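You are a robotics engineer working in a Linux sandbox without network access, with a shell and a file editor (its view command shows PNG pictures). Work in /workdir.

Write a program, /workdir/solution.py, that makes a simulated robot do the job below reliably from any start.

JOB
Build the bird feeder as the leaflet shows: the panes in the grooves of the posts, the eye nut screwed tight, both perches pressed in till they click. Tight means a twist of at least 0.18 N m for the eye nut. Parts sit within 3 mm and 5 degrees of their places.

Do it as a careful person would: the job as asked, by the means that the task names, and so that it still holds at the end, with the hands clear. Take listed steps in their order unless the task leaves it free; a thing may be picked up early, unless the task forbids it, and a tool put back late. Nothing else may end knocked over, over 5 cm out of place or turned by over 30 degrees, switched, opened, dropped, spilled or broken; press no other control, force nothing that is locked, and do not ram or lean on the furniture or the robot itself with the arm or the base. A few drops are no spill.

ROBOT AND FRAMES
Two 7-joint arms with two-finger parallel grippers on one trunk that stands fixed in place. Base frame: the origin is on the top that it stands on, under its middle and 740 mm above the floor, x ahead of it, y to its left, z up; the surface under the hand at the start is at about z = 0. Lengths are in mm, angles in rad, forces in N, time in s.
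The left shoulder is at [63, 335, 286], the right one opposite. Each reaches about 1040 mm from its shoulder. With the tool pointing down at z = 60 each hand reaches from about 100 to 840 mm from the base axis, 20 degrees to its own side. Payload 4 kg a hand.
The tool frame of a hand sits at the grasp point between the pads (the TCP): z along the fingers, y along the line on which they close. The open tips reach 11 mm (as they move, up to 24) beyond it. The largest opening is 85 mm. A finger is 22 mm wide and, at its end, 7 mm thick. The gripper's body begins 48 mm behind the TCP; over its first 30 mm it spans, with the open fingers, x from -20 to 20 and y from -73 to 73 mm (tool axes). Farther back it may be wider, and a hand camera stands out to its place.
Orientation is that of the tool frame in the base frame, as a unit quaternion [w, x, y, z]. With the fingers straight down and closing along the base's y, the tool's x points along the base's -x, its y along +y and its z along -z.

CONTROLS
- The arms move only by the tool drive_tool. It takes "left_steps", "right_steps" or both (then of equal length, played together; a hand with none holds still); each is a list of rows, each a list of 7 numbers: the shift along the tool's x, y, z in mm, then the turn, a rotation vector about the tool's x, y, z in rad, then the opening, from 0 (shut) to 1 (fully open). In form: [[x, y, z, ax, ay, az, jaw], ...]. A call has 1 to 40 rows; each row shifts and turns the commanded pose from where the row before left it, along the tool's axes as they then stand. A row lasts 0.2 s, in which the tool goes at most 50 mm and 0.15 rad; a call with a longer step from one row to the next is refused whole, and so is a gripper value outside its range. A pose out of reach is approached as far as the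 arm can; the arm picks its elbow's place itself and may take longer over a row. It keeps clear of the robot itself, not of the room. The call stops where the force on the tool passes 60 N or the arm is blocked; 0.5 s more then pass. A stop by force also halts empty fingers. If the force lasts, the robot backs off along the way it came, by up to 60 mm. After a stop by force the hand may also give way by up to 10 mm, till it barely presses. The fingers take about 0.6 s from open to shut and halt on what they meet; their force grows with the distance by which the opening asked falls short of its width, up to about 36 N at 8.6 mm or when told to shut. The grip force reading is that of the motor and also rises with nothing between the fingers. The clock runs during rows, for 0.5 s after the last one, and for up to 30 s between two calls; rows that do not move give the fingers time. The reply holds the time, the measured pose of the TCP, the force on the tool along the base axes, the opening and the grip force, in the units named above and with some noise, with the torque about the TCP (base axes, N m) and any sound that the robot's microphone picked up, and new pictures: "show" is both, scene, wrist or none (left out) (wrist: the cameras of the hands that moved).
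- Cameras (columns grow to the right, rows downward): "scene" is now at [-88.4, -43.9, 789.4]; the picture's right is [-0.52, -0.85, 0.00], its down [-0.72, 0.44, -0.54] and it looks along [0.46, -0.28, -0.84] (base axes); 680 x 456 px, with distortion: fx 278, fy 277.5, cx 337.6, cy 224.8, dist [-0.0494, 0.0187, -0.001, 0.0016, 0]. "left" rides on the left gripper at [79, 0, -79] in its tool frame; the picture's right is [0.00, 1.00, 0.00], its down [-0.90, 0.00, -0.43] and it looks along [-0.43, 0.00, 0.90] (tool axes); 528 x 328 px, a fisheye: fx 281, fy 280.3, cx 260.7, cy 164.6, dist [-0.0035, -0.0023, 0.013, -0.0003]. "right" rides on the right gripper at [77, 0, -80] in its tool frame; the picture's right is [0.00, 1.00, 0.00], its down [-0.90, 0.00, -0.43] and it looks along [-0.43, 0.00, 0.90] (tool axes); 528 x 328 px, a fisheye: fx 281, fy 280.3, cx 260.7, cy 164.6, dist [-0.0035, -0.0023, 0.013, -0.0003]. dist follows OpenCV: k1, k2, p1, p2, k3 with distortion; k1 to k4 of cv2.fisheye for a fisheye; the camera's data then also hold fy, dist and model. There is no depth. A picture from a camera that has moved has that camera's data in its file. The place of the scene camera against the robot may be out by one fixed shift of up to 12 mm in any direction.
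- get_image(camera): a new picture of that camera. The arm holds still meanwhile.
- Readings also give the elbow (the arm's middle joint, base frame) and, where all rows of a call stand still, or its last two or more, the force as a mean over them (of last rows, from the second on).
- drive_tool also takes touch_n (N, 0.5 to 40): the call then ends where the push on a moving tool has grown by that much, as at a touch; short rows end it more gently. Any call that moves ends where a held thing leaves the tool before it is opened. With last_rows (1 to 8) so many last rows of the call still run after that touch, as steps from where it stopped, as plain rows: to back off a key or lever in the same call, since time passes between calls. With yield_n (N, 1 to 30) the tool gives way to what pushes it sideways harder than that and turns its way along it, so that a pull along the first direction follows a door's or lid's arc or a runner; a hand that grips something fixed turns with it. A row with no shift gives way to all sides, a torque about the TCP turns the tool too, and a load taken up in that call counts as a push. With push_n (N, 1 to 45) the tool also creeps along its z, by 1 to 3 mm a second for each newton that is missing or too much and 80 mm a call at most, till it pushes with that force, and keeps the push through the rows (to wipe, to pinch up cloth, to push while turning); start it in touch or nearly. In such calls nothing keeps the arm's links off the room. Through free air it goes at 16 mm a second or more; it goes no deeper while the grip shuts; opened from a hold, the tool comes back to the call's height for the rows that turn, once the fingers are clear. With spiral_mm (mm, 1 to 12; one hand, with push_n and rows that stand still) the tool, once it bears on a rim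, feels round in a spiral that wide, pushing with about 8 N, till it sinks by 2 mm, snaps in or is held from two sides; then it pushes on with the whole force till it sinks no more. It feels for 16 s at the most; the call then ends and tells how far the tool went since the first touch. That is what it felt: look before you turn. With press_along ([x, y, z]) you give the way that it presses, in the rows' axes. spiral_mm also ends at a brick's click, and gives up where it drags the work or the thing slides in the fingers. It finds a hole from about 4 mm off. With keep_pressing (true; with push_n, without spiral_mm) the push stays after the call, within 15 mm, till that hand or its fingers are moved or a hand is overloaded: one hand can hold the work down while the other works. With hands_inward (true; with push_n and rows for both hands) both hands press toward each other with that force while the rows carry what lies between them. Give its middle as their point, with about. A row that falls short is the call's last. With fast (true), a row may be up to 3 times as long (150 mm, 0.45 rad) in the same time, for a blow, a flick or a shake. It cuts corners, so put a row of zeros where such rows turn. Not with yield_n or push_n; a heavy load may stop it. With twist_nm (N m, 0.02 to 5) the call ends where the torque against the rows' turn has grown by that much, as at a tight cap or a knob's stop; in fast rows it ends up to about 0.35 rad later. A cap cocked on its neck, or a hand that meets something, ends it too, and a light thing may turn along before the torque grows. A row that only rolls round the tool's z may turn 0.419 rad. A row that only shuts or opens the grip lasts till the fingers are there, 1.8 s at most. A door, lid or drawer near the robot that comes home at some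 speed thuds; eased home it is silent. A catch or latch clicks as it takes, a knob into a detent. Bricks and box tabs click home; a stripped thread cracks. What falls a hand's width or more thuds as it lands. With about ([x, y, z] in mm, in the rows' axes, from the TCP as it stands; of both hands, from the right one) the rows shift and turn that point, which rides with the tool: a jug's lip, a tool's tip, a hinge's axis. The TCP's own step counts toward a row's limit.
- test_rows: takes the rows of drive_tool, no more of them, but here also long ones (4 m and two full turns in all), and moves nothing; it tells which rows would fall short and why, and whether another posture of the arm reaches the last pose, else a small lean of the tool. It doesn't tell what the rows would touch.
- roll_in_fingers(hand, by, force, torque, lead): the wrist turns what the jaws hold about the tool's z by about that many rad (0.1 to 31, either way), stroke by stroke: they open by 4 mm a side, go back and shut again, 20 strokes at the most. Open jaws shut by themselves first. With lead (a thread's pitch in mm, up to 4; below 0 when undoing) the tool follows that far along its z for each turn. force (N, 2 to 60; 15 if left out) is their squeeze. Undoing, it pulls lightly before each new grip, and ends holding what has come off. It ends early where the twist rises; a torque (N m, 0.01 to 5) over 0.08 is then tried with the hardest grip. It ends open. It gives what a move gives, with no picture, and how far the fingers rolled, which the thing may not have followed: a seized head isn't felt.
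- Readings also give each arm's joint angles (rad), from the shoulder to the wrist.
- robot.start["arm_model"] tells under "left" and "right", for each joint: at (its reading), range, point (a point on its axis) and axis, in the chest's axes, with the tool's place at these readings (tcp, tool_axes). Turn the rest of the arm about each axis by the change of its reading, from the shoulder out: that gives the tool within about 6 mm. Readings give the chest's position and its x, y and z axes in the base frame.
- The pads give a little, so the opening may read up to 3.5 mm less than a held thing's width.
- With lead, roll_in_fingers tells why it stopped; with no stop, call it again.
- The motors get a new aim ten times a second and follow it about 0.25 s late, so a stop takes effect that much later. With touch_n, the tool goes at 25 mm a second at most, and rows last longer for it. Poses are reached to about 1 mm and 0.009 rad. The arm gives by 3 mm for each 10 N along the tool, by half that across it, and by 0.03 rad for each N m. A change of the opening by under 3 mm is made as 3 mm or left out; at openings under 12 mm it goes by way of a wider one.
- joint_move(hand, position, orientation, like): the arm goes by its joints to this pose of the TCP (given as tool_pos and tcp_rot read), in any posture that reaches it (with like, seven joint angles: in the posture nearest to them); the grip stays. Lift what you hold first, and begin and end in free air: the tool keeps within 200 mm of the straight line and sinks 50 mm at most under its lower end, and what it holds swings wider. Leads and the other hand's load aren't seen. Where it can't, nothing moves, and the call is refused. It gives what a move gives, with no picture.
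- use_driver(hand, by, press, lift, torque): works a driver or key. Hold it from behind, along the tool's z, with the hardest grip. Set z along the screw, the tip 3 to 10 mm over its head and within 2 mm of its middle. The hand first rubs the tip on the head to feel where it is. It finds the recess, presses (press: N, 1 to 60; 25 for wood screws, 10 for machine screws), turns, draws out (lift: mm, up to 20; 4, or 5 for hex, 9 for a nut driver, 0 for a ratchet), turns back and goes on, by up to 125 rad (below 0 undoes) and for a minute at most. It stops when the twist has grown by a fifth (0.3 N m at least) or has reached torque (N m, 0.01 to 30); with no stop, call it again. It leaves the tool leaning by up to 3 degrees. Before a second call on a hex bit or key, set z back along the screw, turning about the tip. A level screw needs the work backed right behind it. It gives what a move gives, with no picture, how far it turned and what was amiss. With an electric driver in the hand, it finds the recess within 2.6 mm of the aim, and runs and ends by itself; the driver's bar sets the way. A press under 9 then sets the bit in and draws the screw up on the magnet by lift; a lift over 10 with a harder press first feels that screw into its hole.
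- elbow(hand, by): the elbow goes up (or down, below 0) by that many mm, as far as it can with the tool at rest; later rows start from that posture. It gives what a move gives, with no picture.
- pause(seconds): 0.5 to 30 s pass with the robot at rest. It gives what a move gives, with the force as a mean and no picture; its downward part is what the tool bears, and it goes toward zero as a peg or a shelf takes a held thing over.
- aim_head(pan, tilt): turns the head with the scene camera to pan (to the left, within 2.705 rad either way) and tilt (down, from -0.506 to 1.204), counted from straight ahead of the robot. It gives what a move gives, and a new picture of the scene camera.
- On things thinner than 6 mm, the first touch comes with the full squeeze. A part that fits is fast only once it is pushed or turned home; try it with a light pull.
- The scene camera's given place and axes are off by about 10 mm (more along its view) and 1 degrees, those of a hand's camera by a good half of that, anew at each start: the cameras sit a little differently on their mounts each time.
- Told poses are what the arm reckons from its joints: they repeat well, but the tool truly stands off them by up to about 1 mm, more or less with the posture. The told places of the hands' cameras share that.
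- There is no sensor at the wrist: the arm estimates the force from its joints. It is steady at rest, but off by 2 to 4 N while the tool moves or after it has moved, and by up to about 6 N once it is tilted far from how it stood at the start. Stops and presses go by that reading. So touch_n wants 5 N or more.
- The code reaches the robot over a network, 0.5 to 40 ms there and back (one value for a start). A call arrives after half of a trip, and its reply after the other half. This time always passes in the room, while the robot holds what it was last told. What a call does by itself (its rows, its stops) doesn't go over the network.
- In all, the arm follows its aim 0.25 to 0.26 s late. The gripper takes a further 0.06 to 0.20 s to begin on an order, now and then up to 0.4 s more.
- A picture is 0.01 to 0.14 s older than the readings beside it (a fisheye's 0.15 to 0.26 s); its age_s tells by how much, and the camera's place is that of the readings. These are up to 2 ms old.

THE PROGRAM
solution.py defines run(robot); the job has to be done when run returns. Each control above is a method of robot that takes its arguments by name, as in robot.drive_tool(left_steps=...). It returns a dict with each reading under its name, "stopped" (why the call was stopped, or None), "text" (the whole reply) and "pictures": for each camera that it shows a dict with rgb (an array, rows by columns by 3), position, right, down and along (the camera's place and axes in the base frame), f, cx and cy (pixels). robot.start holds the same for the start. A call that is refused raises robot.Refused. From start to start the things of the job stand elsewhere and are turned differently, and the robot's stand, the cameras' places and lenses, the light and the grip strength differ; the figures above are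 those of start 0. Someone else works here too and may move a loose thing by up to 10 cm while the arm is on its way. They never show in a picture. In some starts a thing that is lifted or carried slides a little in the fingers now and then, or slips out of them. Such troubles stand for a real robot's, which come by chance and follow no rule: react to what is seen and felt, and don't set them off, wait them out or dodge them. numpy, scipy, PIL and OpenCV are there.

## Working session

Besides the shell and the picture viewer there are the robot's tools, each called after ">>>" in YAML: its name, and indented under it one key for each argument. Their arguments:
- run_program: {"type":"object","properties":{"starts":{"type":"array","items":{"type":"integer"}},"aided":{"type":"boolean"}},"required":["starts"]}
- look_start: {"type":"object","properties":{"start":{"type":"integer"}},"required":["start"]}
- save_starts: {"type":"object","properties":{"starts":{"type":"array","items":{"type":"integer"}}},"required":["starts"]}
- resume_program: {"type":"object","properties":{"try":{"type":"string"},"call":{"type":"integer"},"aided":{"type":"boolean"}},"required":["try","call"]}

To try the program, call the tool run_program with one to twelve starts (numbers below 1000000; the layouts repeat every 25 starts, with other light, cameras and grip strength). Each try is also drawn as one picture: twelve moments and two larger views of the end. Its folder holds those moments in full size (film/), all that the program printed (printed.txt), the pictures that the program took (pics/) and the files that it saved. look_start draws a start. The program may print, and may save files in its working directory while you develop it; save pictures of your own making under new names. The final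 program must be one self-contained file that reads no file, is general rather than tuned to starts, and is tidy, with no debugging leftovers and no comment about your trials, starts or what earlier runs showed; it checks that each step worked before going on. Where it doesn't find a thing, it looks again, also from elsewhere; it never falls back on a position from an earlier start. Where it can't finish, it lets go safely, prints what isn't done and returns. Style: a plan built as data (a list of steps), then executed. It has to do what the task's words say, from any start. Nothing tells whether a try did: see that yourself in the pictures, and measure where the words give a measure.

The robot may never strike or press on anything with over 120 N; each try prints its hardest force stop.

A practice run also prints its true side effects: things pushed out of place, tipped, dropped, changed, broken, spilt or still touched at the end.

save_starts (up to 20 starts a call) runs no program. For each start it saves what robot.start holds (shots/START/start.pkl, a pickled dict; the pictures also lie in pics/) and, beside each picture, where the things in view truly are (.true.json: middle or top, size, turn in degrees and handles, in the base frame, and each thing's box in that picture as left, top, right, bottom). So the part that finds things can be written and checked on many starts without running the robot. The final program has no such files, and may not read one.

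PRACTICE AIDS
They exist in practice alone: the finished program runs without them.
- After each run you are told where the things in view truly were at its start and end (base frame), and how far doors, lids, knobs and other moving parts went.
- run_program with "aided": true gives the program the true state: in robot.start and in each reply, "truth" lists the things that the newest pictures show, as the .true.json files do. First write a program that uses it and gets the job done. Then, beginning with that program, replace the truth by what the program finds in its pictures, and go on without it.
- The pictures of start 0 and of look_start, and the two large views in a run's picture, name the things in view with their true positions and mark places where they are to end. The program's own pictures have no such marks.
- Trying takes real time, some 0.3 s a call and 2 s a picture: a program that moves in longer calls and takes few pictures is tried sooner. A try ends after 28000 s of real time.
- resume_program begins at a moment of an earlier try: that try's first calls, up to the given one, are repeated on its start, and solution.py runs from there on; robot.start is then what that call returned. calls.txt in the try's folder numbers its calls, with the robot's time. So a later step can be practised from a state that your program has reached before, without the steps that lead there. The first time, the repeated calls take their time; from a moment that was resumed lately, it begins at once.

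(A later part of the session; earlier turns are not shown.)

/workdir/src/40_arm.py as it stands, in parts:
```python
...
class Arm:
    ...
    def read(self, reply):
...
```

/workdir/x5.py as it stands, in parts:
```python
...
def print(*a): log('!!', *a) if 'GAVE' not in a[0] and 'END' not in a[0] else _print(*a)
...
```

```bash
cd /workdir && python - <<'E'
from PIL import Image, ImageDraw
d='runs/059_start214/pics/'
ps=['487_left.png','498_left.png','500_left.png','508_right.png','588_right.png','609_right.png']
im=Image.new('RGB',(528*2*2,328*2*3))
for i,p in enumerate(ps):
    a=Image.open(d+p).convert('RGB').resize((1056,656),Image.BICUBIC); ImageDraw.Draw(a).text((4,4),p,fill=(255,255,0))
    im.paste(a,((i%2)*1056,(i//2)*656))
im.save('m214.png')
E
cat src/30_vision.py
```

```text
# ---------------------------------------------------------------- pictures

TABLE, ROOM = -1, -2        # what shows where no known thing does


def tones_of(rgb):
    return np.log((rgb[..., ::2] + 4.0) / (rgb[..., 1:2] + 4.0))


def likeness(tones, colours):
    """How likely these tones are on a thing of these colours."""
    return sum(np.exp(-0.5 * np.sum((tones - (red, blue)) ** 2, axis=-1) / scatter ** 2) / scatter ** 2
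               for red, blue, scatter in colours)


def table_tone(pictures):
    """The tone of the wooden table in some pictures, which tells the camera's colour cast."""
    tones = np.vstack([tones_of(cv2.GaussianBlur(picture["rgb"], (0, 0), 1.5)[::3, ::3]).reshape(-1, 2)
                       for picture in pictures])
    tone = np.array([0.33, -0.52])
    for scatter in np.linspace(0.07, 0.03, 12):
        tone = np.average(tones, 0, likeness(tones, [(*tone, scatter)]) + 1e-12)
    return tone


class View:
    """A picture of a hand's fisheye camera. The mount holds the error of the camera's told place."""

    def __init__(self, picture, tool, gap, mount, cast):
        self.rgb = np.asarray(picture["rgb"], np.float32)
        self.smooth = cv2.GaussianBlur(self.rgb, (0, 0), 0.6)
        self.tones = tones_of(cv2.GaussianBlur(self.rgb, (0, 0), 0.9)) - cast
        self.tones[np.all(self.smooth[..., :2] > (247, 232), axis=2)] = BURNT_OUT[:2]
        self.told = shift(*picture["position"])
        axes = np.array([picture[key] for key in ("right", "down", "along")]).T
        self.told[:3, :3] = Rotation.from_matrix(axes).as_matrix()
        self.focal = np.array([picture["f"], picture["fy"]])
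        self.centre = np.array([picture["cx"], picture["cy"]])
        self.lens = np.array(picture["dist"])
        self.size = np.array(self.rgb.shape[1::-1])
        self.tool, self.gap, self.mount = tool, gap, mount

    @property
    def camera(self):
        return self.told @ twist(self.mount)

    def _spread(self, angle):
        k, a = self.lens, angle ** 2
        return 1 + a * (k[0] + a * (k[1] + a * (k[2] + a * k[3])))

    def project(self, points, camera=None):
        local = apply(inv(self.camera if camera is None else camera), points)
        off = np.hypot(local[..., 0], local[..., 1]) + 1e-9
        angle = np.arctan2(off, local[..., 2])
        return local[..., :2] * (angle * self._spread(angle) / off)[..., None] * self.focal + self.centre

    def rays(self, pixels):
        flat = (np.asarray(pixels, float) - self.centre) / self.focal
        seen = np.linalg.norm(flat, axis=-1) + 1e-9
        angle = seen
        for _ in range(6):
            angle = seen / self._spread(angle)
        local = np.concatenate([flat * (np.sin(angle) / seen)[..., None], np.cos(angle)[..., None]], axis=-1)
        return local @ self.camera[:3, :3].T

    def inside(self, pixels, margin=4):
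        return np.all((pixels > margin) & (pixels < self.size - 1 - margin), axis=-1)

    def hidden(self, points, others):
        eye = self.camera[:3, 3]
        out = np.zeros(len(points), bool)
        for shape, pose, grow in [(fingers(self.gap), self.tool, 1.0)] + [(*other, 0.5) for other in others]:
            back = inv(pose)
            out |= shape.hides(apply(back, eye), apply(back, points), grow)
        return out

    def compare(self, pixels, shape, others):
        """For some pixels: how far off the known things are, which of their faces shows, and how much
        rather (0 to 1) the colour is that of the shape than theirs. The room and the leaflet may have any colour."""
        rays, eye = self.rays(pixels), self.camera[:3, 3]
        columns, rows = pixels.round().astype(int).T
        tones = self.tones[rows, columns]
        past_table = eye[0] - eye[2] * rays[:, 0] / rays[:, 2].clip(None, -1e-3) > TABLE_EDGE
        depth, face, its = np.full(len(rays), 1e4), np.where(past_table, ROOM, TABLE), likeness(tones, shape.colours)
        theirs = likeness(tones, [TABLE_WOOD]) + 1.7 * its * past_table
        for number, (other, pose) in enumerate([(fingers(self.gap), self.tool), *others]):
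            far, faces = other.cast(apply(inv(pose), eye), rays @ pose[:3, :3])
            front = far < depth
            depth[front], face[front] = far[front], faces[front] + 10000 * number
            theirs[front] = likeness(tones[front], other.colours) + 2 * its[front] * (other in (FURNITURE, LEAFLET))
        return depth, face, its / (its + theirs + 3.0)

    def colouring(self, shape, pose, others):
        """How well the colours bear a shape out, at each point of its core that this picture shows."""
        points = apply(pose, some(shape.core, 150))
        pixels = self.project(points)
        points, pixels = points[self.inside(pixels)], pixels[self.inside(pixels)]
        depth, _, colour = self.compare(pixels, shape, others)
        return colour[np.linalg.norm(points - self.camera[:3, 3], axis=1) < depth]

    def outline(self, shape, pose, others=()):
        """The marks of a shape that this picture shows: their places on it, pixels, normals and labels."""
        eye = apply(inv(pose), self.camera[:3, 3])
        points, tangents, radii, tapers, labels = np.split(shape.marks, [3, 6, 7, 8], axis=1)
        ahead = np.sum((eye - points) * tangents, axis=1, keepdims=True)
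        sight = eye - points - ahead * tangents
        lean = (np.abs(radii) - tapers * ahead) / (np.linalg.norm(sight, axis=1, keepdims=True) + 1e-9)
        outward = np.sign(radii) * unit(np.cross(tangents, sight)) * np.sqrt((1 - lean ** 2).clip(0)) + unit(sight) * lean
        points, tangents = points + np.abs(radii) * outward, unit(tangents - tapers * outward)
        pixels = self.project(apply(pose, points))
        run = self.project(apply(pose, points + 0.1 * tangents)) - pixels
        scale = 0.1 * self.focal[0] / np.linalg.norm(points - eye, axis=1)
        keep = self.inside(pixels) & (np.linalg.norm(run, axis=1) > 0.12 * scale) & (np.abs(lean[:, 0]) < 1)
        keep[keep] = ~shape.hides(eye, points[keep], -0.12)
        keep[keep] = ~self.hidden(apply(pose, points[keep]), others)
        return points[keep], pixels[keep], unit(run[keep])[:, ::-1] * (1, -1), labels[keep, 0]

    def slopes(self, pixels, normals, reach):
        """How fast the colour changes along the normals, at half-pixel steps: the steps, slopes and their peaks."""
        steps = np.arange(-reach - 1.0, reach + 1.01, 0.5)
        line = pixels[:, None] + steps[:, None] * normals[:, None]
        sideways = normals[:, None, ::-1] * (1, -1)
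        colours = sum(cv2.remap(self.smooth, (line + side * sideways).astype(np.float32), None, cv2.INTER_CUBIC,
                                borderMode=cv2.BORDER_REPLICATE) for side in (-1, 0, 1)) / 3
        slope = np.linalg.norm(colours[:, 2:] - colours[:, :-2], axis=2)
        return steps[2:-2], slope, (slope[:, 1:-1] >= slope[:, :-2]) & (slope[:, 1:-1] > slope[:, 2:])

    def edges(self, pixels, normals, reach):
        """How far along its normal the likeliest edge lies from each pixel, and how clear it is (0 to 1)."""
        steps, slope, peaks = self.slopes(pixels, normals, reach)
        merit = np.sqrt(slope[:, 1:-1]) * peaks * np.exp(-0.5 * (steps / (0.7 * reach)) ** 2)
        rows, best = np.arange(len(pixels)), merit.argmax(1)
        a, b, c = (slope[rows, best + k] for k in range(3))
        offset = steps[best] + 0.25 * ((c - a) / np.maximum(2 * b - a - c, 1e-6)).clip(-1, 1)
        return offset, clearness(b) * (merit.max(1) > 0)


def clearness(slope):
    return ((slope - 3.0) / 12.0).clip(0, 1)


FINGERS = {}


def fingers(gap):
    """The part of the hand that its own camera sees."""
    whole = hand(gap)
    if whole not in FINGERS:
        FINGERS[whole] = Shape()
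        FINGERS[whole].solids, FINGERS[whole].balls = whole.solids[:9], whole.balls[:9]
    return FINGERS[whole]


def crowding(pixels, normals, labels):
    """For each mark, the distance across to the nearest other line that runs beside it."""
    room = np.full(len(pixels), 9.0)
    i, j = cKDTree(pixels).query_pairs(12.0, output_type="ndarray").T
    beside = (labels[i] != labels[j]) & (np.abs(np.sum(normals[i] * normals[j], axis=1)) > 0.95)
    i, j = i[beside], j[beside]
    across = np.abs(np.sum((pixels[i] - pixels[j]) * normals[i], axis=1))
    apart = (across > 0.15) | (np.linalg.norm(pixels[i] - pixels[j], axis=1) < 2)       # else one only prolongs the other
    np.minimum.at(room, np.r_[i[apart], j[apart]], np.r_[across[apart], across[apart]])
    return room


def weights_of(pixels, normals, labels, crowded=0.3):
    """Marks count for less on a long line, and where another line runs close beside them."""
    apart = ((crowding(pixels, normals, labels) - 1.0) / 2.5).clip(crowded, 1)
    return apart * (1 + np.bincount(labels.astype(int))[labels.astype(int)] / 6.0) ** -0.5


def match(view, shape, pose, others, reach):
    """Pairs the marks of a shape with edges in a picture: points, edge pixels, normals, weights and hits."""
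    points, pixels, normals, labels = view.outline(shape, pose, others)
    if not len(points):
        return points, pixels, normals, np.zeros(0), np.zeros(0)
    offset, clear = view.edges(pixels, normals, reach)
    return (points, pixels + offset[:, None] * normals, normals, clear * weights_of(pixels, normals, labels),
            (np.abs(offset) < 1.0) * (clear > 0.15))


SCATTER = np.random.default_rng(0).standard_normal((1500, 6)) * np.linspace(0, 1.3, 1500)[:, None] ** 0.3


def sweep(shape, pivot, rest, views, slack, others, reach=24):
    """The step about the pivot that lays the most marks on edges, found by trying many at once."""
    rates, profiles = [], []
    for view in views:
        points, pixels, normals, labels = view.outline(shape, pivot @ rest, others)
        if len(points):
            moved = [view.project(apply(pivot @ twist(step) @ rest, points)) for step in np.diag(slack / 50)]
            rates.append(50 * np.sum((np.array(moved) - pixels) * normals, axis=2))
            _, slope, peaks = view.slopes(pixels, normals, reach)
            profiles.append(np.sqrt(slope[:, 1:-1].clip(4, 60) - 4) / 6 * peaks * weights_of(pixels, normals, labels)[:, None])
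    if not rates:
        return np.zeros(6)
    rates, profiles = np.hstack(rates), np.vstack(profiles).astype(np.float32)
    rows = np.arange(len(profiles))
    best = np.zeros((1, 6))
    for spread, blur, keep in ((1.0, 3.0, 6), (0.3, 2.0, 3), (0.1, 1.4, 1)):
        soft = cv2.filter2D(profiles, -1, np.exp(-0.5 * (np.arange(-8, 9) / blur) ** 2)[None]).clip(None, profiles.max())
        soft -= soft.mean(1, keepdims=True)
        soft[:, [0, -1]] = 0
        trials = np.vstack([best, np.resize(best, SCATTER.shape) + spread * SCATTER])
        columns = (2 * (trials @ rates + reach)).round().clip(0, 4 * reach).astype(int)
        merit = soft[rows, columns].sum(1) - 0.15 * np.sum(trials ** 2, axis=1)
        best = trials[np.argsort(-merit)[:keep]]
    return best[0] * slack


def solve(residuals, start, slack, softness):
    """Robust least squares about zero; slack is how far each unknown may be expected from it."""
    x = start.copy()
    for _ in range(3):
        r = residuals(x)
        steps = np.diag(slack.clip(None, 1.0) * 1e-3)
        jacobian = np.array([(residuals(x + step)[0] - r[0]) / step.sum() for step in steps]).T
        weight = r[1] ** 2 / (1 + (r[0] / softness) ** 2) / 0.4 ** 2
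        normal = jacobian.T @ (jacobian * weight[:, None]) + np.diag(slack ** -2.0)
        x = x - np.linalg.solve(normal, jacobian.T @ (weight * r[0]) + x / slack ** 2)
    return x


def spread(slack):
    return np.r_[slack[:3], np.radians(slack[3:])] + 1e-4


def misses(pairs, pose, mount=None):
    """How far the marks of a shape at this pose lie from the edges that they were paired with, and their weights."""
    offs = [np.sum((view.project(apply(pose, points), None if mount is None else view.told @ twist(mount)) - edges)
                   * normals, axis=1) for view, points, edges, normals, _, _ in pairs]
    return np.concatenate(offs), np.concatenate([pair[4] for pair in pairs])


def share_found(pairs):
    found = np.concatenate([pair[5] for pair in pairs])
    return found.sum() / max(len(found), 12)


def fit(shape, pose, views, slack, others=(), pivot=None):
    """Refines a pose on the edges in some pictures; returns it and the share of its marks that were found.

    The slack (mm, then degrees) holds along the axes of the pivot, a pose that is the shape's own if left out.
    """
    pivot = pose if pivot is None else pivot
    rest, slack = inv(pivot) @ pose, spread(slack)
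    step = sweep(shape, pivot, rest, views, slack, others)
    for reach in (2.5, 1.5, 1.5):
        pairs = [(view, *match(view, shape, pivot @ twist(step) @ rest, others, reach)) for view in views]
        step = solve(lambda x: misses(pairs, pivot @ twist(x) @ rest), step, slack, 0.3 * reach)
    return pivot @ twist(step) @ rest, share_found(pairs)


def fit_mount(shape, pose, views, slack, others, seen):
    """As fit, but it also mends the mount that the views share, in place. Each view has seen the shape at some pose."""
    mount = views[0].mount
    seen = [fit(shape, where, [view], (2, 2, 3, 0.5, 0.5, 1), others)[0] for view, where in zip(views, seen)]
    step, slack = np.r_[np.zeros(6), mount], np.r_[spread(slack), 8, 8, 8, 0.012, 0.012, 0.012]
    for reach, softness in ((1.5, 8.0), (3.0, 1.0), (2.0, 0.6), (1.5, 0.45)):
        pairs = [(view, *match(view, shape, where, others, reach)) for view, where in zip(views, seen)]
        step = solve(lambda x: misses(pairs, pose @ twist(x), x[6:]), step, slack, softness)
        mount[:] = step[6:]
        seen = [pose @ twist(step)] * len(views)
    return seen[0], share_found(pairs)


def colour_share(shape, pose, views, others):
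    """About 1 where the colours show the shape, 0.5 where it is of a colour with what is behind it, 0 where not."""
    colours = np.concatenate([view.colouring(shape, pose, others) for view in views])
    return colours.sum() / max(len(colours), 5)


def support(shape, pose, views, others, crowded=0.3):
    """How much more of a shape's outline is seen than is missing."""
    total = 0.0
    for view in views:
        _, pixels, normals, labels = view.outline(shape, pose, others)
        if len(pixels):
            offset, clear = view.edges(pixels, normals, 1.5)
            total += np.sum((np.sqrt(clear) * np.exp(-offset ** 2) - 0.5) * weights_of(pixels, normals, labels, crowded))
    return total
```

View /workdir/m214.png

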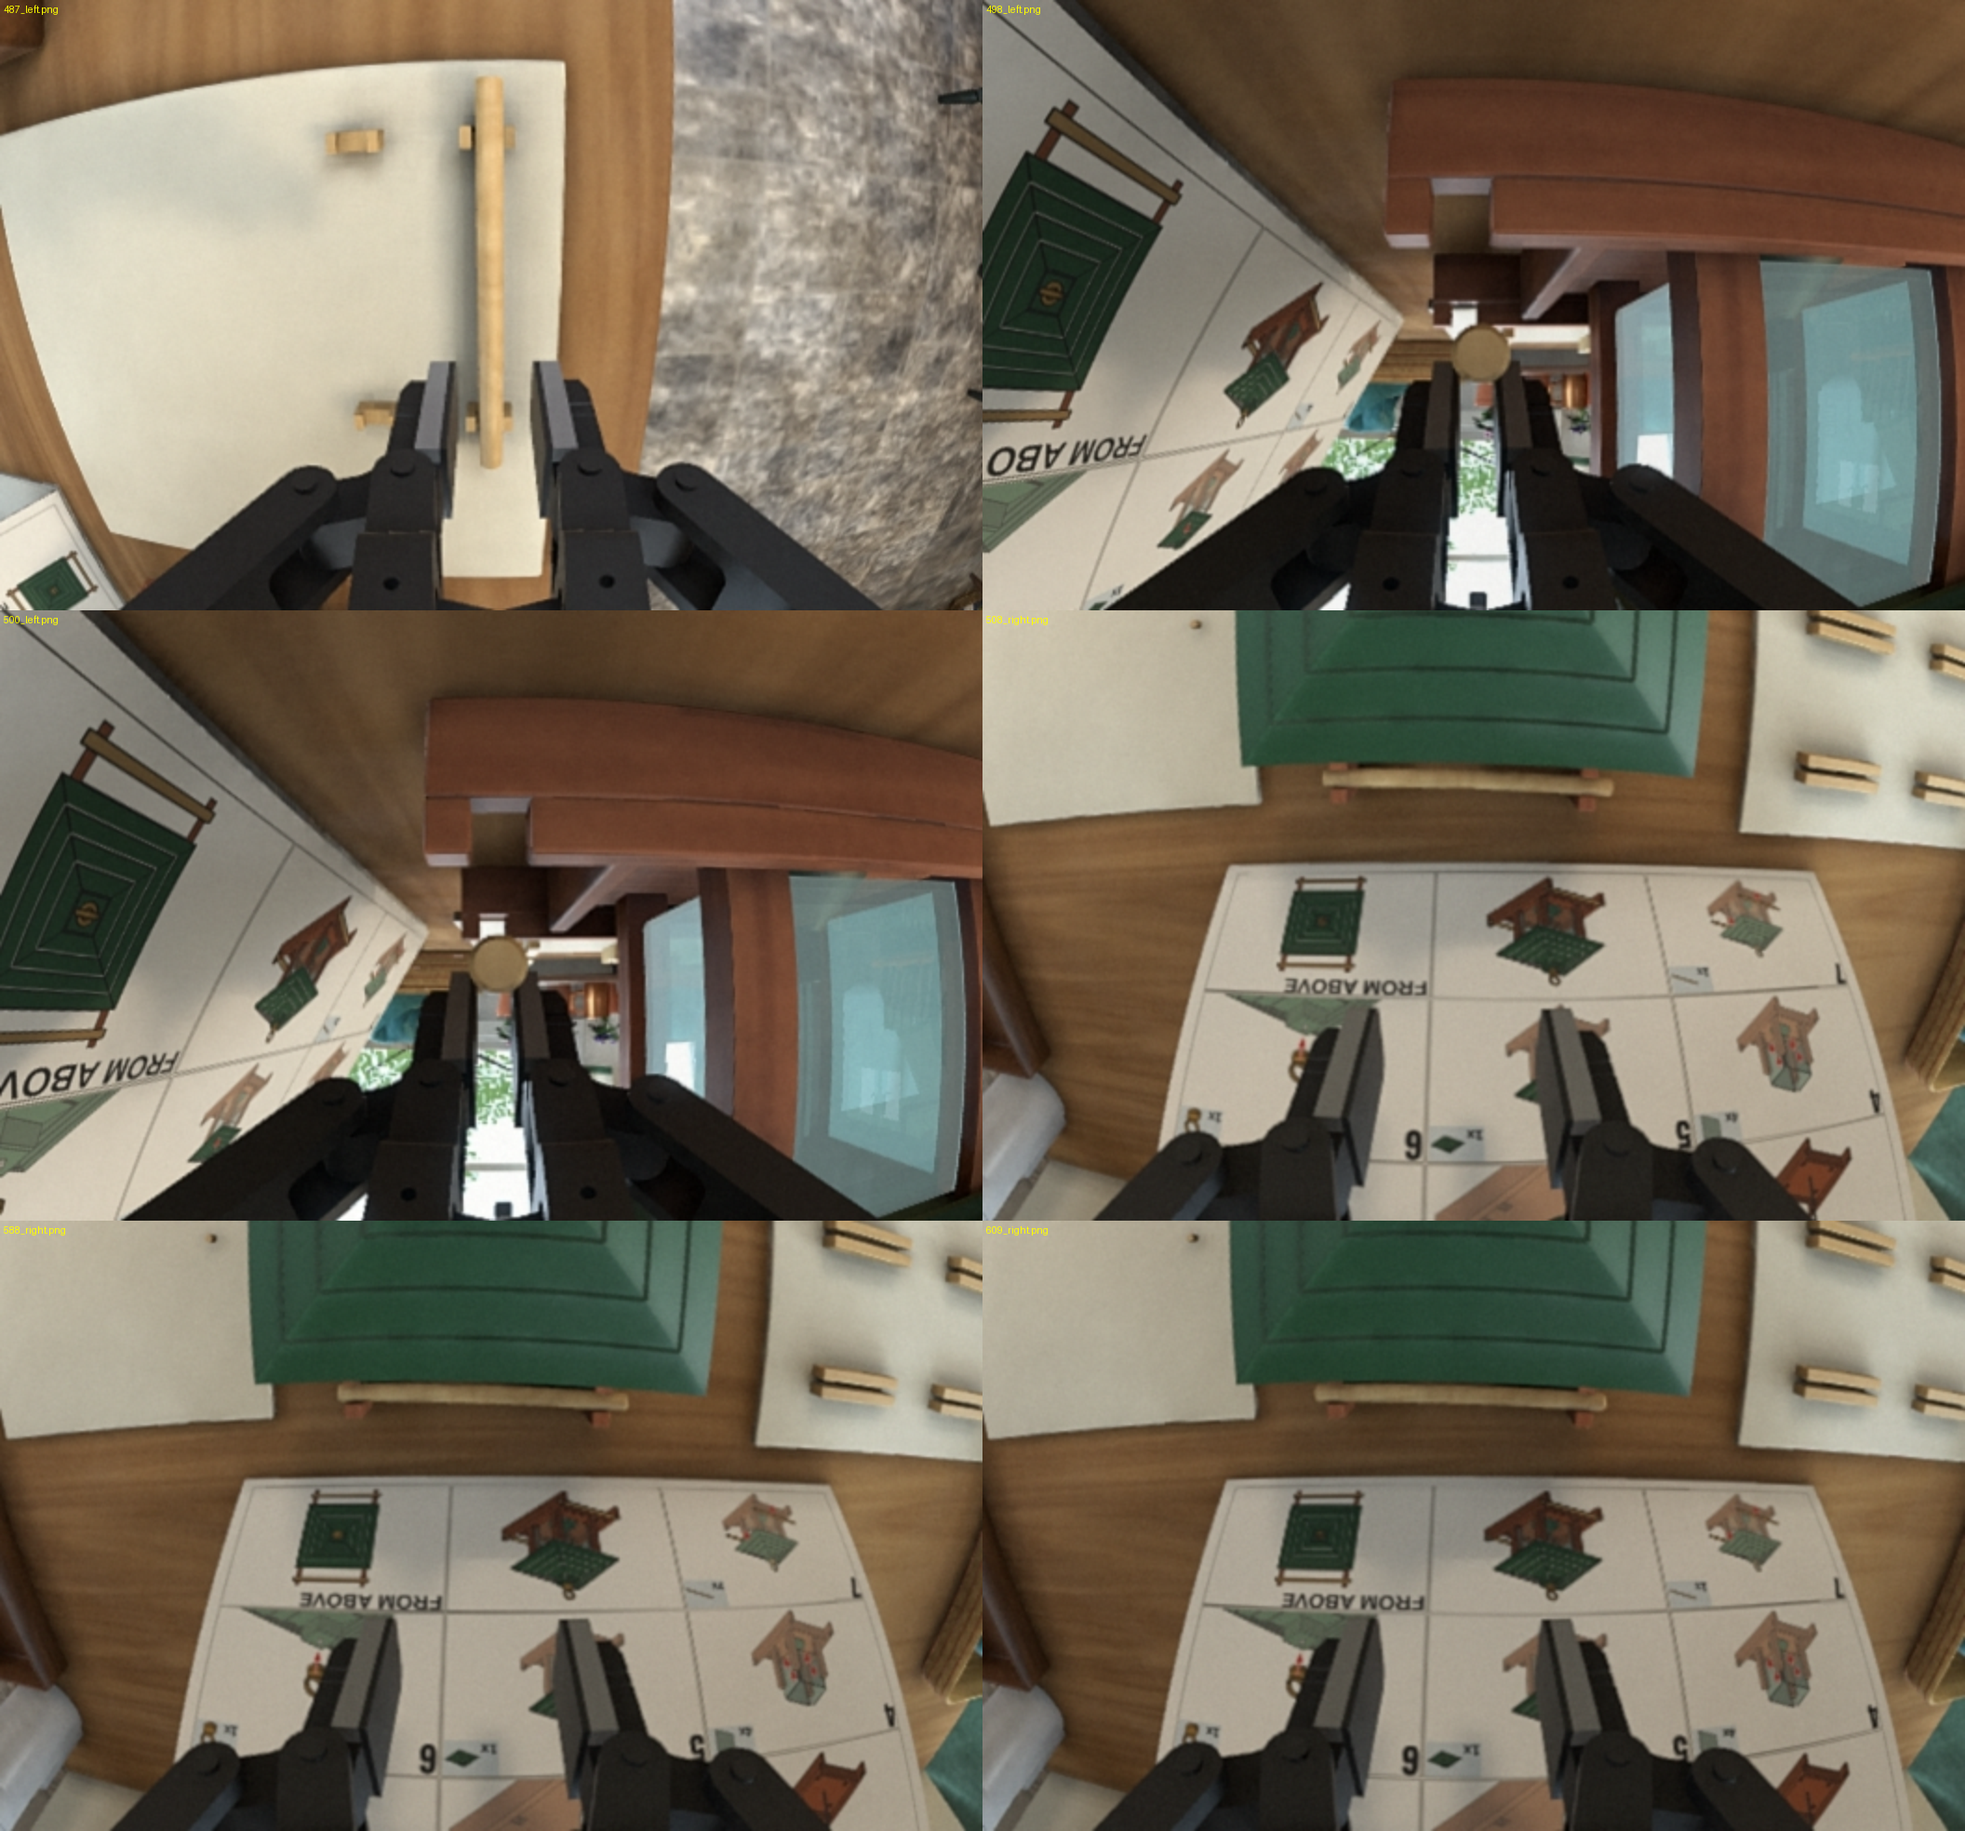

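```bash
cd /workdir && cat devtail.py devstate.py; cat ov.sh sq.sh; ls runs | sed 's/_start.*//' | uniq -c | tr '\n' ' '; ls runs/056_start190 | head -20; cat src/50_bench.py
```

```text
# ---- DEV
import pickle, time as _time, builtins, traceback
DEV = dict(n=0, calls=0, truth=None, t=0, step=0)
np.set_printoptions(precision=2, suppress=True, linewidth=200)
_LOG = open('log.txt', 'w')
def log(*a): builtins.print(*a, file=_LOG, flush=True)
def print(*a, last=[None]):
    log('!!', *a)
    if a != last[0]: builtins.print(*a)
    last[0] = a
def ps(T): return '%s %s' % (T[:3, 3].round(2), Rotation.from_matrix(T[:3, :3]).as_euler('xyz', degrees=True).round(1))
def note(what, *a):
    if what == "grip" and (a[0] == 0 or len(a) < 4): return
    if what in ("seen", "held"):
        part, pose, share, views = a[:4]
        if pose is None: return log('   %s %s: none' % (what, part.kind.name))
        d = untwist(inv(part.pose) @ nearest_turn(part.kind, pose, part.pose))
        return log('   %s %s v%s %.2f moved %s %s -> %s' % (what, part.kind.name, [v.n for v in views], share, d[:3], np.degrees(d[3:]).round(1), ps(pose)), *np.round(a[4:], 1))
    log('  ', what, *[ps(x) if getattr(x, 'shape', 0) == (4, 4) else np.array(x).round(1).tolist() if isinstance(x, list) else round(x, 2) if isinstance(x, float) else x for x in a])
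class Spy:
    def __init__(s, r): s._r = r; s.start = r.start; s.Refused = r.Refused
    def __getattr__(s, k):
        f = getattr(s._r, k)
        def g(**kw):
            o = f(**kw); DEV['calls'] += 1; DEV['t'] = o.get('t', DEV.get('t'))
            if o.get('truth'): DEV['truth'] = o['truth']
            x = [l for l in o['text'].split('\n') if any(w in l.lower() for w in ('sound', 'heard', 'click', 'thud', 'stop', 'short')) and 'so far' not in l]
            sd = 'left' if 'left_steps' in kw else 'right'
            x = ['touch %s f %s m %s' % (o[sd + '_tool_pos'], o[sd + '_wrist_force'], o[sd + '_moment']) + l[:l.find(':')].replace('stopped in', '') + ' gave' * ('gave' in l) if 'changed by as much as was asked' in l else l for l in x]
            if DEV.get('verbose'): log('      <%d>' % DEV['calls'], k, {a: b for a, b in kw.items() if 'steps' not in a}, len(kw.get(sd + '_steps', [])), o[sd + '_tool_pos'], o[sd + '_wrist_force'], o[sd + '_moment'], o[sd + '_joint angles'], o['stopped'])
            J = o.get(sd + '_joint angles')
            if J and (J[1] < 0.0 or J[5] < -0.6 or max(abs(J[0]), abs(J[2]), abs(J[4])) > 1.9): x.append('ODD %s %s %s' % (sd, np.round(J, 1).tolist(), o[sd + '_tool_pos']))
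            if x: log('      [%d t%.0f]' % (DEV['calls'], DEV['t']), ' | '.join(x))
            return o
        return g
_picture = Arm.picture
def _pic(self):
    v = _picture(self); v.n = DEV['n']; DEV['n'] += 1
    pickle.dump(dict(pic=self.reply['pictures'][self.side], tool=v.tool, gap=v.gap, mount=self.mount.copy(), cast=self.cast, truth=self.reply.get('truth'), call=DEV['calls'], side=self.side, state=state(DEV['bench'])), open('v%03d.pkl' % v.n, 'wb'))
    return v
Arm.picture = _pic
DEVSTATE
def run(robot):
    robot = Spy(robot); bench = DEV['bench'] = Bench(robot)
    first = 0
    if STATE is not None:
        s = pickle.loads(STATE); restore(bench, s); first = s['step']; DEV.update(calls=s['calls'], n=s['n'])
    try:
        for i, step in list(enumerate(PLAN))[first:LAST]:
            DEV['step'] = i
            log('STEP', i, step[0], 'after call', DEV['calls'], 't', DEV.get('t'), 'cpu %.0f' % _time.process_time())
            pickle.dump(dict(state=state(bench)), open('s%02d.pkl' % i, 'wb'))
            if not carry_out(bench, *step):
                print('GAVE UP at', i, step[0]); bench.arm.picture()
                if not (DEV.get('goon') and i in (5, 13, 15) and not bench.load): break
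        else:
            DEV['step'] = i + 1; pickle.dump(dict(state=state(bench)), open('s%02d.pkl' % (i + 1), 'wb')); print('END after call', DEV['calls'], 'cpu %.0f' % _time.process_time())
        if LAST is None:
            carry_out(bench, "set down what the hand holds", empty_hand); carry_out(bench, "take the hands away", withdraw)
    except Exception:
        log(traceback.format_exc()); builtins.print('CRASH', traceback.format_exc()[-600:])
ALL = [FLOORS, CONES, POSTS, PANES, ROOFS, NUTS, PERCHES, RACKS, BOARDS]
def state(b):
    b.things(); ix = lambda p: None if p is None else b.parts.index(p); cp = lambda x: None if x is None else x.copy(); t = b.target
    return dict(parts=[(ALL.index(p.kind), p.pose.copy(), cp(p.seat)) for p in b.parts if not p.lost], all=[(p.pose.copy(), p.lost, cp(p.seat), cp(p.home)) for p in b.parts],
                load=ix(b.load), in_hand=b.in_hand, unchecked=ix(b.unchecked), side=b.arm.side, grip=b.grip and (b.grip.pose, b.grip.width, b.grip.opening, b.grip.feel), target=t and (ix(t.base), t.place, t.entry, t.short),
                arms=[(a.mount.copy(), a.cast, a.opening, a.aim, a.landings, a.pose, a.gap) for a in (b.right, b.left)], leaflet=(b.leaflet.pose, b.leaflet.lost, b.leaflet.home), fast=[p.fast for p in b.parts], sounds=list(b.sounds), calls=DEV['calls'], n=DEV['n'], step=DEV['step'])
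def restore(b, s):
    for p, q in zip(b.parts, s['all']): p.pose, p.lost, p.seat, p.home = q
    b.leaflet.pose, b.leaflet.lost, b.leaflet.home = s.get('leaflet', (shift(345, -235), False, shift(345, -235)))
    at = lambda i: None if i is None else b.parts[i]
    for p, f in zip(b.parts, s.get('fast', ())): p.fast = f
    for p in b.parts: p.sure = 0.75
    b.arm = getattr(b, s.get('side', 'right')); b.sounds[:] = s.get('sounds', [])
    b.load, b.in_hand, b.unchecked = at(s['load']), s['in_hand'], at(s['unchecked'])
    b.grip = s['grip'] and Grip(*s['grip'][:4]); b.target = s['target'] and Target(at(s['target'][0]), *s['target'][1:])
    for a, q in zip((b.right, b.left), s['arms']):
        a.mount[:], a.cast, a.opening, a.aim, a.landings, a.pose, a.gap = q
        if a.cast is not None: a.first_pictures = [None] * 3
for s in "$@"; do d=runs/$s; echo == $d; grep '^!!\|INJECT \|^STEP' $d/log.txt | grep -v INJECTED | awk '/^STEP/{s=$2;next}{print s": "$0}' | sed 's/ [0-9]* [0-9]* \[.*//; s/!! [^:]*: //' | uniq -c | sed 's/^ *1 //; s/^ *\([0-9]*\) \([0-9]*:\)/\1x \2/' | cut -c1-90 | paste -sd';'; done
# sq.sh DIR STEP NAME [width]: step log, only 'seen' lines of NAME
sh st.sh $1 $2 ${4:-150} | grep -v "settle\|^ side\|INJECTED\|ODD\|^ leans" | awk -v n="seen $3" '!/^ seen/ || index($0,n)'
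      1 002       1 004       1 005       1 006       1 007       1 008       1 009       3 010       1 011      12 012       1 013       2 014       2 015       1 016       1 017       2 018       2 019       4 020       1 021       2 022       2 023       1 024       2 025       2 026       1 027       1 028       1 029       1 030       1 031       1 032       4 033       1 034       4 035       1 036       1 037       1 038       8 039      10 040       1 041       1 042       1 043       1 044       1 045       1 046       1 047      10 048       1 049       1 050       1 051       1 052       1 053       1 054      10 055      10 056       1 057      10 058      12 059       1 060 calls.txt
film
film.png
log.txt
pics
printed.txt
s00.pkl
s01.pkl
s02.pkl
s03.pkl
s04.pkl
s05.pkl
s06.pkl
s07.pkl
s08.pkl
s09.pkl
s10.pkl
s11.pkl
s12.pkl
s13.pkl


# ---------------------------------------------------------------- what stands where, and ways between it

LEFT, MIDDLE, RIGHT, BEHIND = (535.0, 60.0, 0.0), (525.0, -220.0, 0.0), (525.0, -500.0, 0.0), (350.0, -260.0, 0.0)
LAY_BYS = {"left": (550.0, 315.0, 0.0), "right": (570.0, -738.0, 0.0)}
HUBS = [upright((500, y, z), yaw) for z in (300, 380) for y in (-220, -450, 0) for yaw in (180, 90, 270)]
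CLEAR_HEIGHT, SWING_HEIGHT, GOOD_ROOM, HOVER = 240.0, 310.0, 6.0, 15.0
STROKE_END = 90.0               # the hand's yaw after each half turn of the nut
EYE_LEVEL = 239.5               # the hand's height for turning it
TIGHT = 0.18


@dataclass(eq=False)
class Part:
    kind: Kind
    pose: np.ndarray
    lost: bool = True           # then its pose only tells where to look first
    seat: np.ndarray = None     # its pose in the floor's frame, once it is built in
    home: np.ndarray = None     # where it was found first
    fast: bool = False          # clicked in, or not to be moved again
    sure: float = 0.0           # how surely it was seen last
    misses: tuple = ()          # poses in which the fingers did not get hold of it
    nudges: tuple = ()          # how and whither it was to be shifted

    @property
    def middle(self):
        return apply(self.pose, (self.kind.shape.low + self.kind.shape.high) / 2)


@dataclass(eq=False)
class Target:
    """Where a part is to go: a pose in the frame of the floor or of a board or, with no base, on the table."""
    base: Part
    place: np.ndarray
    entry: float                # how far above that the part begins to engage
    short: float = 0.0          # how far above it the fingers have to let go
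    toll: float = 0.0           # how much less it is liked than others

    @property
    def pose(self):
        return self.base.pose @ self.place if self.base else self.place


def backed_off(tool, by=45.0):
    return tool @ shift(z=-by)


class Bench:
    def __init__(self, robot):
        self.sounds = []                # since a part was last taken up
        self.left, self.right = Arm(robot, "left", self.sounds), Arm(robot, "right", self.sounds)
        self.arm = self.right           # the one that works
        self.vain = 0                   # searches that found nothing, in a row
        self.shaken = False             # the posts may have been touched since they were looked at
        kit = [(FLOORS, 1, MIDDLE), (RACKS, 1, RIGHT), (POSTS, 4, RIGHT), (PANES, 4, RIGHT), (ROOFS, 1, LEFT),
               (CONES, 1, LEFT), (NUTS, 1, LEFT), (BOARDS, 1, LEFT), (PERCHES, 2, LEFT)]
        self.parts = [Part(kind, shift(*spot)) for kind, count, spot in kit for _ in range(count)]
        self.floor, self.rack, self.board = (self.loose(kind)[0] for kind in (FLOORS, RACKS, BOARDS))
        self.leaflet = Part(LEAFLETS, shift(*BEHIND), lost=False)
        self.load = self.grip = self.in_hand = self.target = self.unchecked = None

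    def loose(self, kind):
        return [part for part in self.parts if part.kind is kind and part.seat is None]

    def built(self, kind=None):
        return [part for part in self.parts if kind in (None, part.kind) and part.seat is not None]

    def put(self, part, pose):
        """Notes where a part is; what is built in goes with the floor."""
        part.pose, part.lost = pose, False
        if part.seat is not None:
            part.seat = inv(self.floor.pose) @ pose
        for each in self.built():
            each.pose = self.floor.pose @ each.seat

    def things(self, *without):
        """The shapes and poses of all that is known, but for some parts."""
        if self.load is not None:
            self.load.pose = self.arm.pose @ self.in_hand
        return [(part.kind.shape, part.pose) for part in [*self.parts, self.leaflet]
                if not part.lost and part not in without] + [(FURNITURE, np.eye(4))]

    @property
    def snapped(self):
        return any("snap" in sound for sound in self.sounds)

    def other(self, arm):
        return self.left if arm is self.right else self.right

    def laden(self, arm):
        return arm is self.arm and self.load is not None

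    def fixtures(self, *without):
        """As things, with the floor where it was last while it is lost."""
        return self.things(*without) + [(FLOOR, self.floor.pose)] * self.floor.lost

    def obstacles(self, arm):
        other = self.other(arm)
        return self.fixtures(self.load if arm is self.arm else None) + [(hand(other.gap), other.pose)]

    def room(self, tool, gap, obstacles, within, laden=False):
        """The least distance from the hand, and from its load if asked, to the table and the obstacles."""
        for shape, pose in [(hand(gap), tool)] + ([(self.load.kind.shape, tool @ self.in_hand)] if laden else []):
            within = min(within, (shape.skin @ pose[2, :3]).min() + pose[2, 3])
            back = inv(pose)
            for other, where in obstacles:
                if within > -1:
                    within = shape.gap(other, back @ where, within)
        return within

    def passage(self, arm, tool, obstacles, within):
        """The room that a hand has on its way: with its load, or with its fingers both as they are and as they will be."""
        if not self.laden(arm) and abs(arm.opening - arm.gap) > 2:
            within = self.room(tool, arm.opening, obstacles, within)
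        return self.room(tool, arm.gap, obstacles, within, self.laden(arm))

    def fits(self, tool):
        """Whether the working hand has ample room at a pose, within the reach of its arm."""
        return self.arm.strain(tool) < 0.94 and self.passage(self.arm, tool, self.fixtures(self.load), 13.0) > 12

    def route(self, arm, goal, margin):
        """A clear way to a pose: up, across and down; if need be with a step aside at its ends, or through a hub."""
        obstacles = self.obstacles(arm)
        limit = max(1.0 if margin > 10 else 1.08, arm.strain(arm.aim))
        limit = limit if arm is self.arm else 1.4       # the way to the lookout needs a straight wrist
        lowest = (CLEAR_HEIGHT + self.hang() * self.laden(arm)) * self.floor.lost

        def room(pose):
            return self.passage(arm, pose, obstacles, margin)

        def clear(a, b, least):
            poses = arm.between(a, b, 15.0, 6.0)
            poses = poses[2::4] + poses[::4] + poses[1::2]
            return all(arm.strain(pose) <= limit for pose in poses) and all(room(pose) >= least for pose in poses)

        def exits(end, asides):
            """Ways from a pose to the open air: the length of each, and its corners."""
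            least = min(room(end) - 2, margin / 2)
            outward = turn("z", heading((end - self.floor.pose)[:3, 3]))
            for aside in [0 * UP] + [-45 * end[:3, 2], -90 * end[:3, 2], *apply(outward, circle(70, 0, 10))] * asides:
                corners = [end] + [shift(*aside) @ end] * bool(aside.any())
                for by in range(0, 330, 30):
                    pose = raised(corners[-1], by)
                    if not clear(raised(pose, -30) if by else end, pose, least):
                        break
                    if pose[2, 3] >= lowest and room(pose) >= 0.8 * margin:
                        yield by + 2 * np.linalg.norm(aside), corners + [pose] * (by > 0)

        if room(goal) < -0.5:
            return None
        for asides in (False, True):
            ends = list(exits(arm.aim, asides)), list(exits(goal, asides))
            for (_, out), (_, back) in sorted(itertools.product(*ends), key=lambda pair: pair[0][0] + pair[1][0])[:300]:
                if clear(out[-1], back[-1], 0.75 * margin):
                    return out[1:] + back[::-1]
        for hub in HUBS:
            out, back = (next((way for _, way in ways if clear(way[-1], hub, 0.75 * margin)), None) for ways in ends)
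            if out and back:
                return out[1:] + [hub] + back[::-1]
        return None

    def drive(self, arm, route):
        """Follows a route. Where that brings the upper arm low, the elbow is lifted again and again, as it sags."""
        if route is None:
            raise Trouble(f"no clear way for the {arm.side} hand")
        poses = arm.path(route, 30.0 if self.laden(arm) else 45.0)
        low = min(heading(arm.links(pose)[0][::2]) for pose in route) < 36
        for stretch in np.array_split(poses, 1 + low * len(poses) // 14):
            if low:
                arm.lift_elbow()
            if arm.follow(list(stretch)):
                self.floor.lost = True
                arm.lift_elbow()
                raise Blocked(f"the {arm.side} hand met something on its way")
        arm.settle(route[-1])
        if arm.error(route[-1]) > 5:
            if arm is self.arm:
                self.rise(SWING_HEIGHT)
            if arm.pose[2, 3] > SWING_HEIGHT - 10 + self.hang() * self.laden(arm):
                arm.unwind()
            raise Trouble(f"the {arm.side} hand did not get where it was sent")

    def travel(self, goal):
        """Takes the working hand to a pose. The other one gets out of the way, unless it watches and is not in it."""
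        apart_from_it = self.watching and hand(self.arm.gap).gap(hand(self.left.gap), inv(goal) @ self.left.pose) > 14
        route = apart_from_it and goal[1, 3] < self.floor.pose[1, 3] + 120 and self.route(self.arm, goal, 14.0)
        if not route:
            self.park()
        self.drive(self.arm, route or self.route(self.arm, goal, 14.0) or self.route(self.arm, goal, 6.0))

    def set_fingers(self, opening):
        """Brings the empty fingers to an opening; higher up if they might meet something where they are."""
        arm, obstacles, before = self.arm, self.obstacles(self.arm), self.arm.opening
        rooms = [self.room(arm.aim, gap, obstacles, GOOD_ROOM) for gap in np.linspace(arm.gap, opening, 9)]
        if min(rooms) < rooms[0] - 1:
            self.rise(CLEAR_HEIGHT + 30)
        arm.opening = opening
        if abs(arm.gap - opening) > 2:
            arm.grip(opening)
        if arm.gap > opening + 2.5:
            arm.grip(before)
            self.floor.lost = True
            raise Trouble("something is between the fingers")

    def hang(self):
        """How far the load hangs under the fingertips."""
        if self.load is None:
            return 0.0
        return max(self.arm.pose[2, 3] - 24 - apply(self.arm.pose @ self.in_hand, self.load.kind.shape.skin)[:, 2].min(), 0)

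    def rise(self, height=CLEAR_HEIGHT):
        """Goes straight up till the hand and its load clear the top of the rod, as far as that is free."""
        arm, obstacles = self.arm, self.obstacles(self.arm)
        if arm.gap < arm.opening - 3:
            arm.grip(arm.opening)
        least = min(self.room(arm.aim, arm.gap, obstacles, 8.0) - 2, 3.0)
        goal, limit = arm.aim, max(0.98, arm.strain(arm.aim) + 0.02)
        while goal[2, 3] < height + self.hang() and arm.strain(raised(goal, 10)) < limit \
                and self.room(raised(goal, 10), arm.gap, obstacles, 8.0) >= least:
            goal = raised(goal, 10)
        if goal is not arm.aim:
            arm.move(goal, step=25.0)

    def park(self):
        idle = self.other(self.arm)
        if idle.error(idle.parked) > 20:
            self.drive(idle, self.route(idle, idle.parked, 14.0) or self.route(idle, idle.parked, 6.0))

    def use(self, arm):
        """Makes an arm the working one. The left one leaves its lookout first."""
        if arm is self.left and arm is not self.arm:
            self.park()
        self.arm = arm
        return arm

    @property
    def lookout(self):
        """Where the left hand's camera sees the feeder from the side."""
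        return looking(self.floor.pose[:3, 3] + (0, 0, 120), 330, -52, 74)

    @property
    def watching(self):
        return self.arm is self.right and self.left.error(self.lookout) < 25

    def watch(self):
        """Sends the left hand to its lookout, if there is room for it."""
        if self.arm is self.right and not self.watching:
            if self.room(self.lookout, self.left.gap, self.obstacles(self.left), 25.0) == 25:
                route = self.route(self.left, self.lookout, 20.0)
                if route:
                    self.drive(self.left, route)
```

```bash
cd /workdir && cat tt.py; cat t52.py | head -40; sed -n '/^def recognise/,/^def [a-z_]*(/p' src/35_search.py; grep -n "PERCH" src/20_parts.py
```

```text
# tt.py run view name: truth entries
import pickle,sys
for v in sys.argv[2].split(','):
    d=pickle.load(open('runs/%s/v%03d.pkl'%(sys.argv[1],int(v)),'rb'))
    for t in d['truth'] or []:
        if sys.argv[3] in t['name']: print(v,d['call'],t['centre'],t['size'],t['yaw'],t['tilt'])
import sys; A=sys.argv[:]; sys.argv=['','drops2.pkl',A[3]]
from m6 import *
from vv import lv
b=bench_of(lv(A[1],int(A[2])).d); b.load=None; b.floor.lost=False
part=min(b.loose(kind),key=lambda p:not p.lost); part.lost=False; part.misses=(); print(part.middle.round())
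b.left.pose=b.left.aim=b.left.parked
for _ in range(5):
    if not b.loose(kind): break
    t=time.time(); was,r=simulate(b,kind)
    if r=='NOGRIP': m=part.middle; r=try_drag(b,part)+str((part.middle-m).round())+ps(b.arm.pose)
    print(r,round(time.time()-t))
def recognise(kind, poses, views, slack, others, guessed=False, margin=0.0):
    """Fits a thing near each of some poses, and then as its twins; returns the best pose and how sure it is.

    The slack is across and up (mm), then in tilt (degrees). A pose may not be the double of another thing of its
    kind or reach into one, nor a guessed one into any thing. A twin has to suit the pictures better by the margin.
    """
    shape = kind.shape
    solid = [other for other in others if guessed or other[0] is shape]
    middle, size = (shape.low + shape.high) / 2, np.linalg.norm((shape.high - shape.low)[:2])

    def refined(pose, across, up, tilt):
        spin = np.clip(np.degrees(2 * across / size), 3, 20) if pose[2, 2] > 0.9 else 3
        pivot = shift(*apply(pose, middle))
        pose, share = fit(shape, pose, views, (across, across, up, tilt, tilt, spin), others, pivot)
        doubled = any(other is shape and apart(kind, pose, where) < 15 for other, where in others)
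        possible = on_table(apply(pose, middle)) and rests(kind, pose, others) and not (doubled or clashes(shape, pose, solid))
        return pose, sureness(shape, pose, share, views, others) * possible

    def merit(pose):
        return support(shape, pose, views, others, 0.0) + margin * (apart(kind, pose, best) < 8) - 8 * (pose[2, 2] < -0.7)

    best, sure = max((refined(pose, *slack) for pose in poses), key=lambda each: each[1], default=(None, 0.0))
    if not kind.twins or sure < 0.6 * SURE:
        return best, sure
    twins = [UPRIGHT, *kind.twins]
    found = [refined(best @ twin, min(slack[0], 1.5), *slack[1:]) for twin in twins if (best @ twin)[2, 2] > -0.7]
    pose, sure = max([(best, sure)] + found, key=lambda each: merit(each[0]))
    return max((pose @ twin for twin in twins), key=merit), sure
17:PERCH_HALF, PERCH_RADIUS = 82.0, 5.0
144:    ends = [shift(x=side * PERCH_HALF) @ turn("y", 90) for side in SIDES]
145:    shape.solid(*(apply(end, circle(PERCH_RADIUS, 0, 12)) for end in ends), skin=5)
147:        shape.ring(PERCH_RADIUS, end, count=14)
148:    return shape.line((-PERCH_HALF, 0, 0), (PERCH_HALF, 0, 0), PERCH_RADIUS)
178:CONE, ROOF, NUT, PERCH = cone_shape(), roof_shape(), nut_shape(), perch_shape()
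```

```bash
cd /workdir && cat vv.py | head -40; grep -n "def bench_of" -A14 *.py | head -30; python - <<'E'
import glob,re
for f in sorted(glob.glob('runs/0[3-5]*/log.txt')):
    L=open(f).read().split('\n')
    out=[]
    for i,l in enumerate(L):
        if l.startswith('   inspected') and 'seen perch' in L[i-1]:
            m=re.search(r'v\[(\d+)\].*-> \[\s*([\d.]+)',L[i-1])
            if m: out.append('v%s %s %s'%(m[1],'far' if float(m[2])>520 else 'near',re.search(r'\[\s*(\S+)',l)[1]))
    if out: print(f[5:18],'; '.join(out))
E
```

```text
from dev import *
ALL = [FLOORS, CONES, POSTS, PANES, ROOFS, NUTS, PERCHES, RACKS, BOARDS]
def lv(run,n):
    f=glob.glob('/workdir/runs/%03d_*/v%03d.pkl'%(run,n))[0] if isinstance(run,int) else glob.glob('/workdir/runs/%s/v%03d.pkl'%(run,n))[0]
    d=ld(f); v=View(d['pic'],d['tool'],d['gap'],d['mount'],d['cast'] if d.get('cast') is not None else table_tone([d['pic']])); v.d=d; s=d['state']
    v.items=[(ALL[k].shape,p) for k,p,q in s['parts']] if s else []; v.fix=[]
    v.load=s and s['load']; v.n=n
    return v
def raw(v,sc=1,label=True):
    im=cv2.resize(v.rgb[:,:,::-1].clip(0,255).astype(np.uint8),None,fx=sc,fy=sc,interpolation=cv2.INTER_CUBIC)
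    if label: cv2.putText(im,str(v.n),(4,14),0,0.5,(0,255,255),1)
    return im
if __name__=='__main__':
    run=sys.argv[1]; run=int(run) if run.isdigit() else run; sc=float(sys.argv[2]); ims=[]
    for a in sys.argv[3:]:
        v=lv(run,int(a.rstrip('o')))
        ims.append(show(v,v.items+v.fix,sc,crop=False) if a.endswith('o') else raw(v,sc))
    sheet(ims)
mock.py:10:def bench_of(d):
mock.py-11-    b=Bench(R0); restore(b,d['state']); return b
mock.py-12-def truth_bench(s):
mock.py-13-    V,T=load(s); b=Bench(R0); K=dict(floor=FLOORS,cone=CONES,post=POSTS,pane=PANES,roof=ROOFS,nut=NUTS,perch=PERCHES,rack=RACKS,tray=BOARDS)
mock.py-14-    for k,P in T:
mock.py-15-        p=[p for p in b.parts if p.kind is K[k] and p.lost][0]; p.pose=p.home=P; p.lost=False
mock.py-16-    b.left.pose=b.left.aim=b.left.parked; b.arm.pose=b.arm.aim=V[13].tool
mock.py-17-    return b
mock.py-18-def go(b,T):
mock.py-19-    o=b.other(b.arm); o.pose=o.aim=o.parked
mock.py-20-    r=b.route(b.arm,T,14.0); m=''
mock.py-21-    if r is None: r=b.route(b.arm,T,6.0); m='m6' if r else 'NOROUTE'
mock.py-22-    b.arm.pose=b.arm.aim=T; return m
mock.py-23-def simulate(b,kind):
mock.py-24-    parts=sorted(b.loose(kind),key=lambda p:(p.pose is not p.home,np.linalg.norm(p.middle-b.floor.middle)))
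033_start104/ v89 far -1.3; v90 far 0.37; v107 near 5.7; v116 near -0.94; v117 near 0.38
033_start112/ v94 near 0.61; v95 near 0.84; v99 far -0.73; v100 far -0.11
033_start114/ v77 near -0.1; v78 near -0.85; v84 far 0.43; v85 far 0.41
033_start124/ v71 near 0.07; v72 near 0.44; v75 far -0.69; v76 far -0.35
034_start104/ v96 near -0.34
035_start115/ v69 far 0.94; v70 far -0.28; v73 near 1.72; v74 near -0.25
035_start116/ v73 far -0.1; v74 far -0.24; v80 near 0.38; v81 near -0.15
035_start118/ v89 near -0.2; v90 near 0.28
035_start119/ v69 near -0.02; v72 far 0.92; v73 far -0.1
036_start118/ v97 far -0.; v98 far 1.9; v105 far 0.32; v113 far 0.21; v120 far -0.13; v121 far -0.11; v122 far 0.18
038_start118/ v103 far -0.29
039_start100/ v79 far 2.57; v97 far 1.15; v98 far -0.01; v102 near 0.34; v103 near -0.76
039_start106/ v83 far 0.65; v84 far -0.04; v87 near 0.18; v88 near 0.14
039_start108/ v71 far 0.59; v72 far -0.1; v75 near 0.94; v76 near 0.2
039_start110/ v69 near -0.77; v70 near -0.27; v73 far 0.72; v74 far 0.09
039_start113/ v75 near 0.01; v76 near 0.31; v79 far -0.35; v80 far 0.01
039_start117/ v70 near -0.5; v71 near 0.1; v74 far 0.28; v75 far -0.02
048_start152/ v166 far 1.14; v167 far 0.04; v170 near -0.97; v171 near -0.64
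048_start159/ v264 near -0.25; v265 near -0.53; v268 far 1.22; v269 far 0.08
048_start164/ v246 far 0.77; v247 far 0.17; v250 near -0.38; v251 near -0.05
048_start168/ v252 near -0.1; v255 far -0.1
048_start170/ v147 far 0.7; v148 far -0.08; v158 near -1.38; v159 near -0.16
048_start171/ v176 far 0.99; v177 far 0.14; v180 near -0.42; v181 near -0.08
055_start179/ v98 near 0.57; v99 near -0.21; v111 far -0.01; v112 far -0.19
055_start180/ v157 near -0.21; v158 near 0.03; v178 far -0.75; v179 far -0.23
055_start181/ v236 near 1.12; v237 near 0.29; v240 far 1.15; v241 far -0.2
055_start182/ v95 near -1.17; v96 near -0.48; v99 far -0.04; v100 far 0.07
055_start183/ v104 near -0.15; v105 near -0.21; v111 far 0.09; v112 far 0.16
055_start185/ v137 near -0.14; v138 near 0.12; v148 far 0.28; v149 far -0.07
055_start187/ v129 near -1.59; v130 near -0.54; v142 far 1.67; v143 far 0.19
055_start188/ v210 near 1.83; v211 near 0.38; v240 far -0.56; v241 far -0.16
056_start190/ v248 near 0.31; v249 near 0.33; v252 far 0.81; v253 far -0.47
056_start191/ v252 near -0.61; v253 near -0.08; v259 far 1.47; v260 far -0.33
056_start192/ v117 near -0.07; v127 far 0.38; v128 far 0.3
056_start193/ v120 near -0.48; v121 near -0.83; v124 far -0.57; v125 far -0.11
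056_start194/ v128 near -0.45; v132 far -0.37; v133 far 0.17
056_start195/ v170 near -0.55; v171 near -0.23; v174 far 0.93; v175 far 0.07
056_start196/ v229 near 0.05; v239 far -0.78; v240 far 0.23
056_start197/ v154 near -0.16; v157 far -0.; v158 far -0.
056_start198/ v128 near -1.26; v129 near -0.07; v132 far -0.7; v133 far -0.06
```

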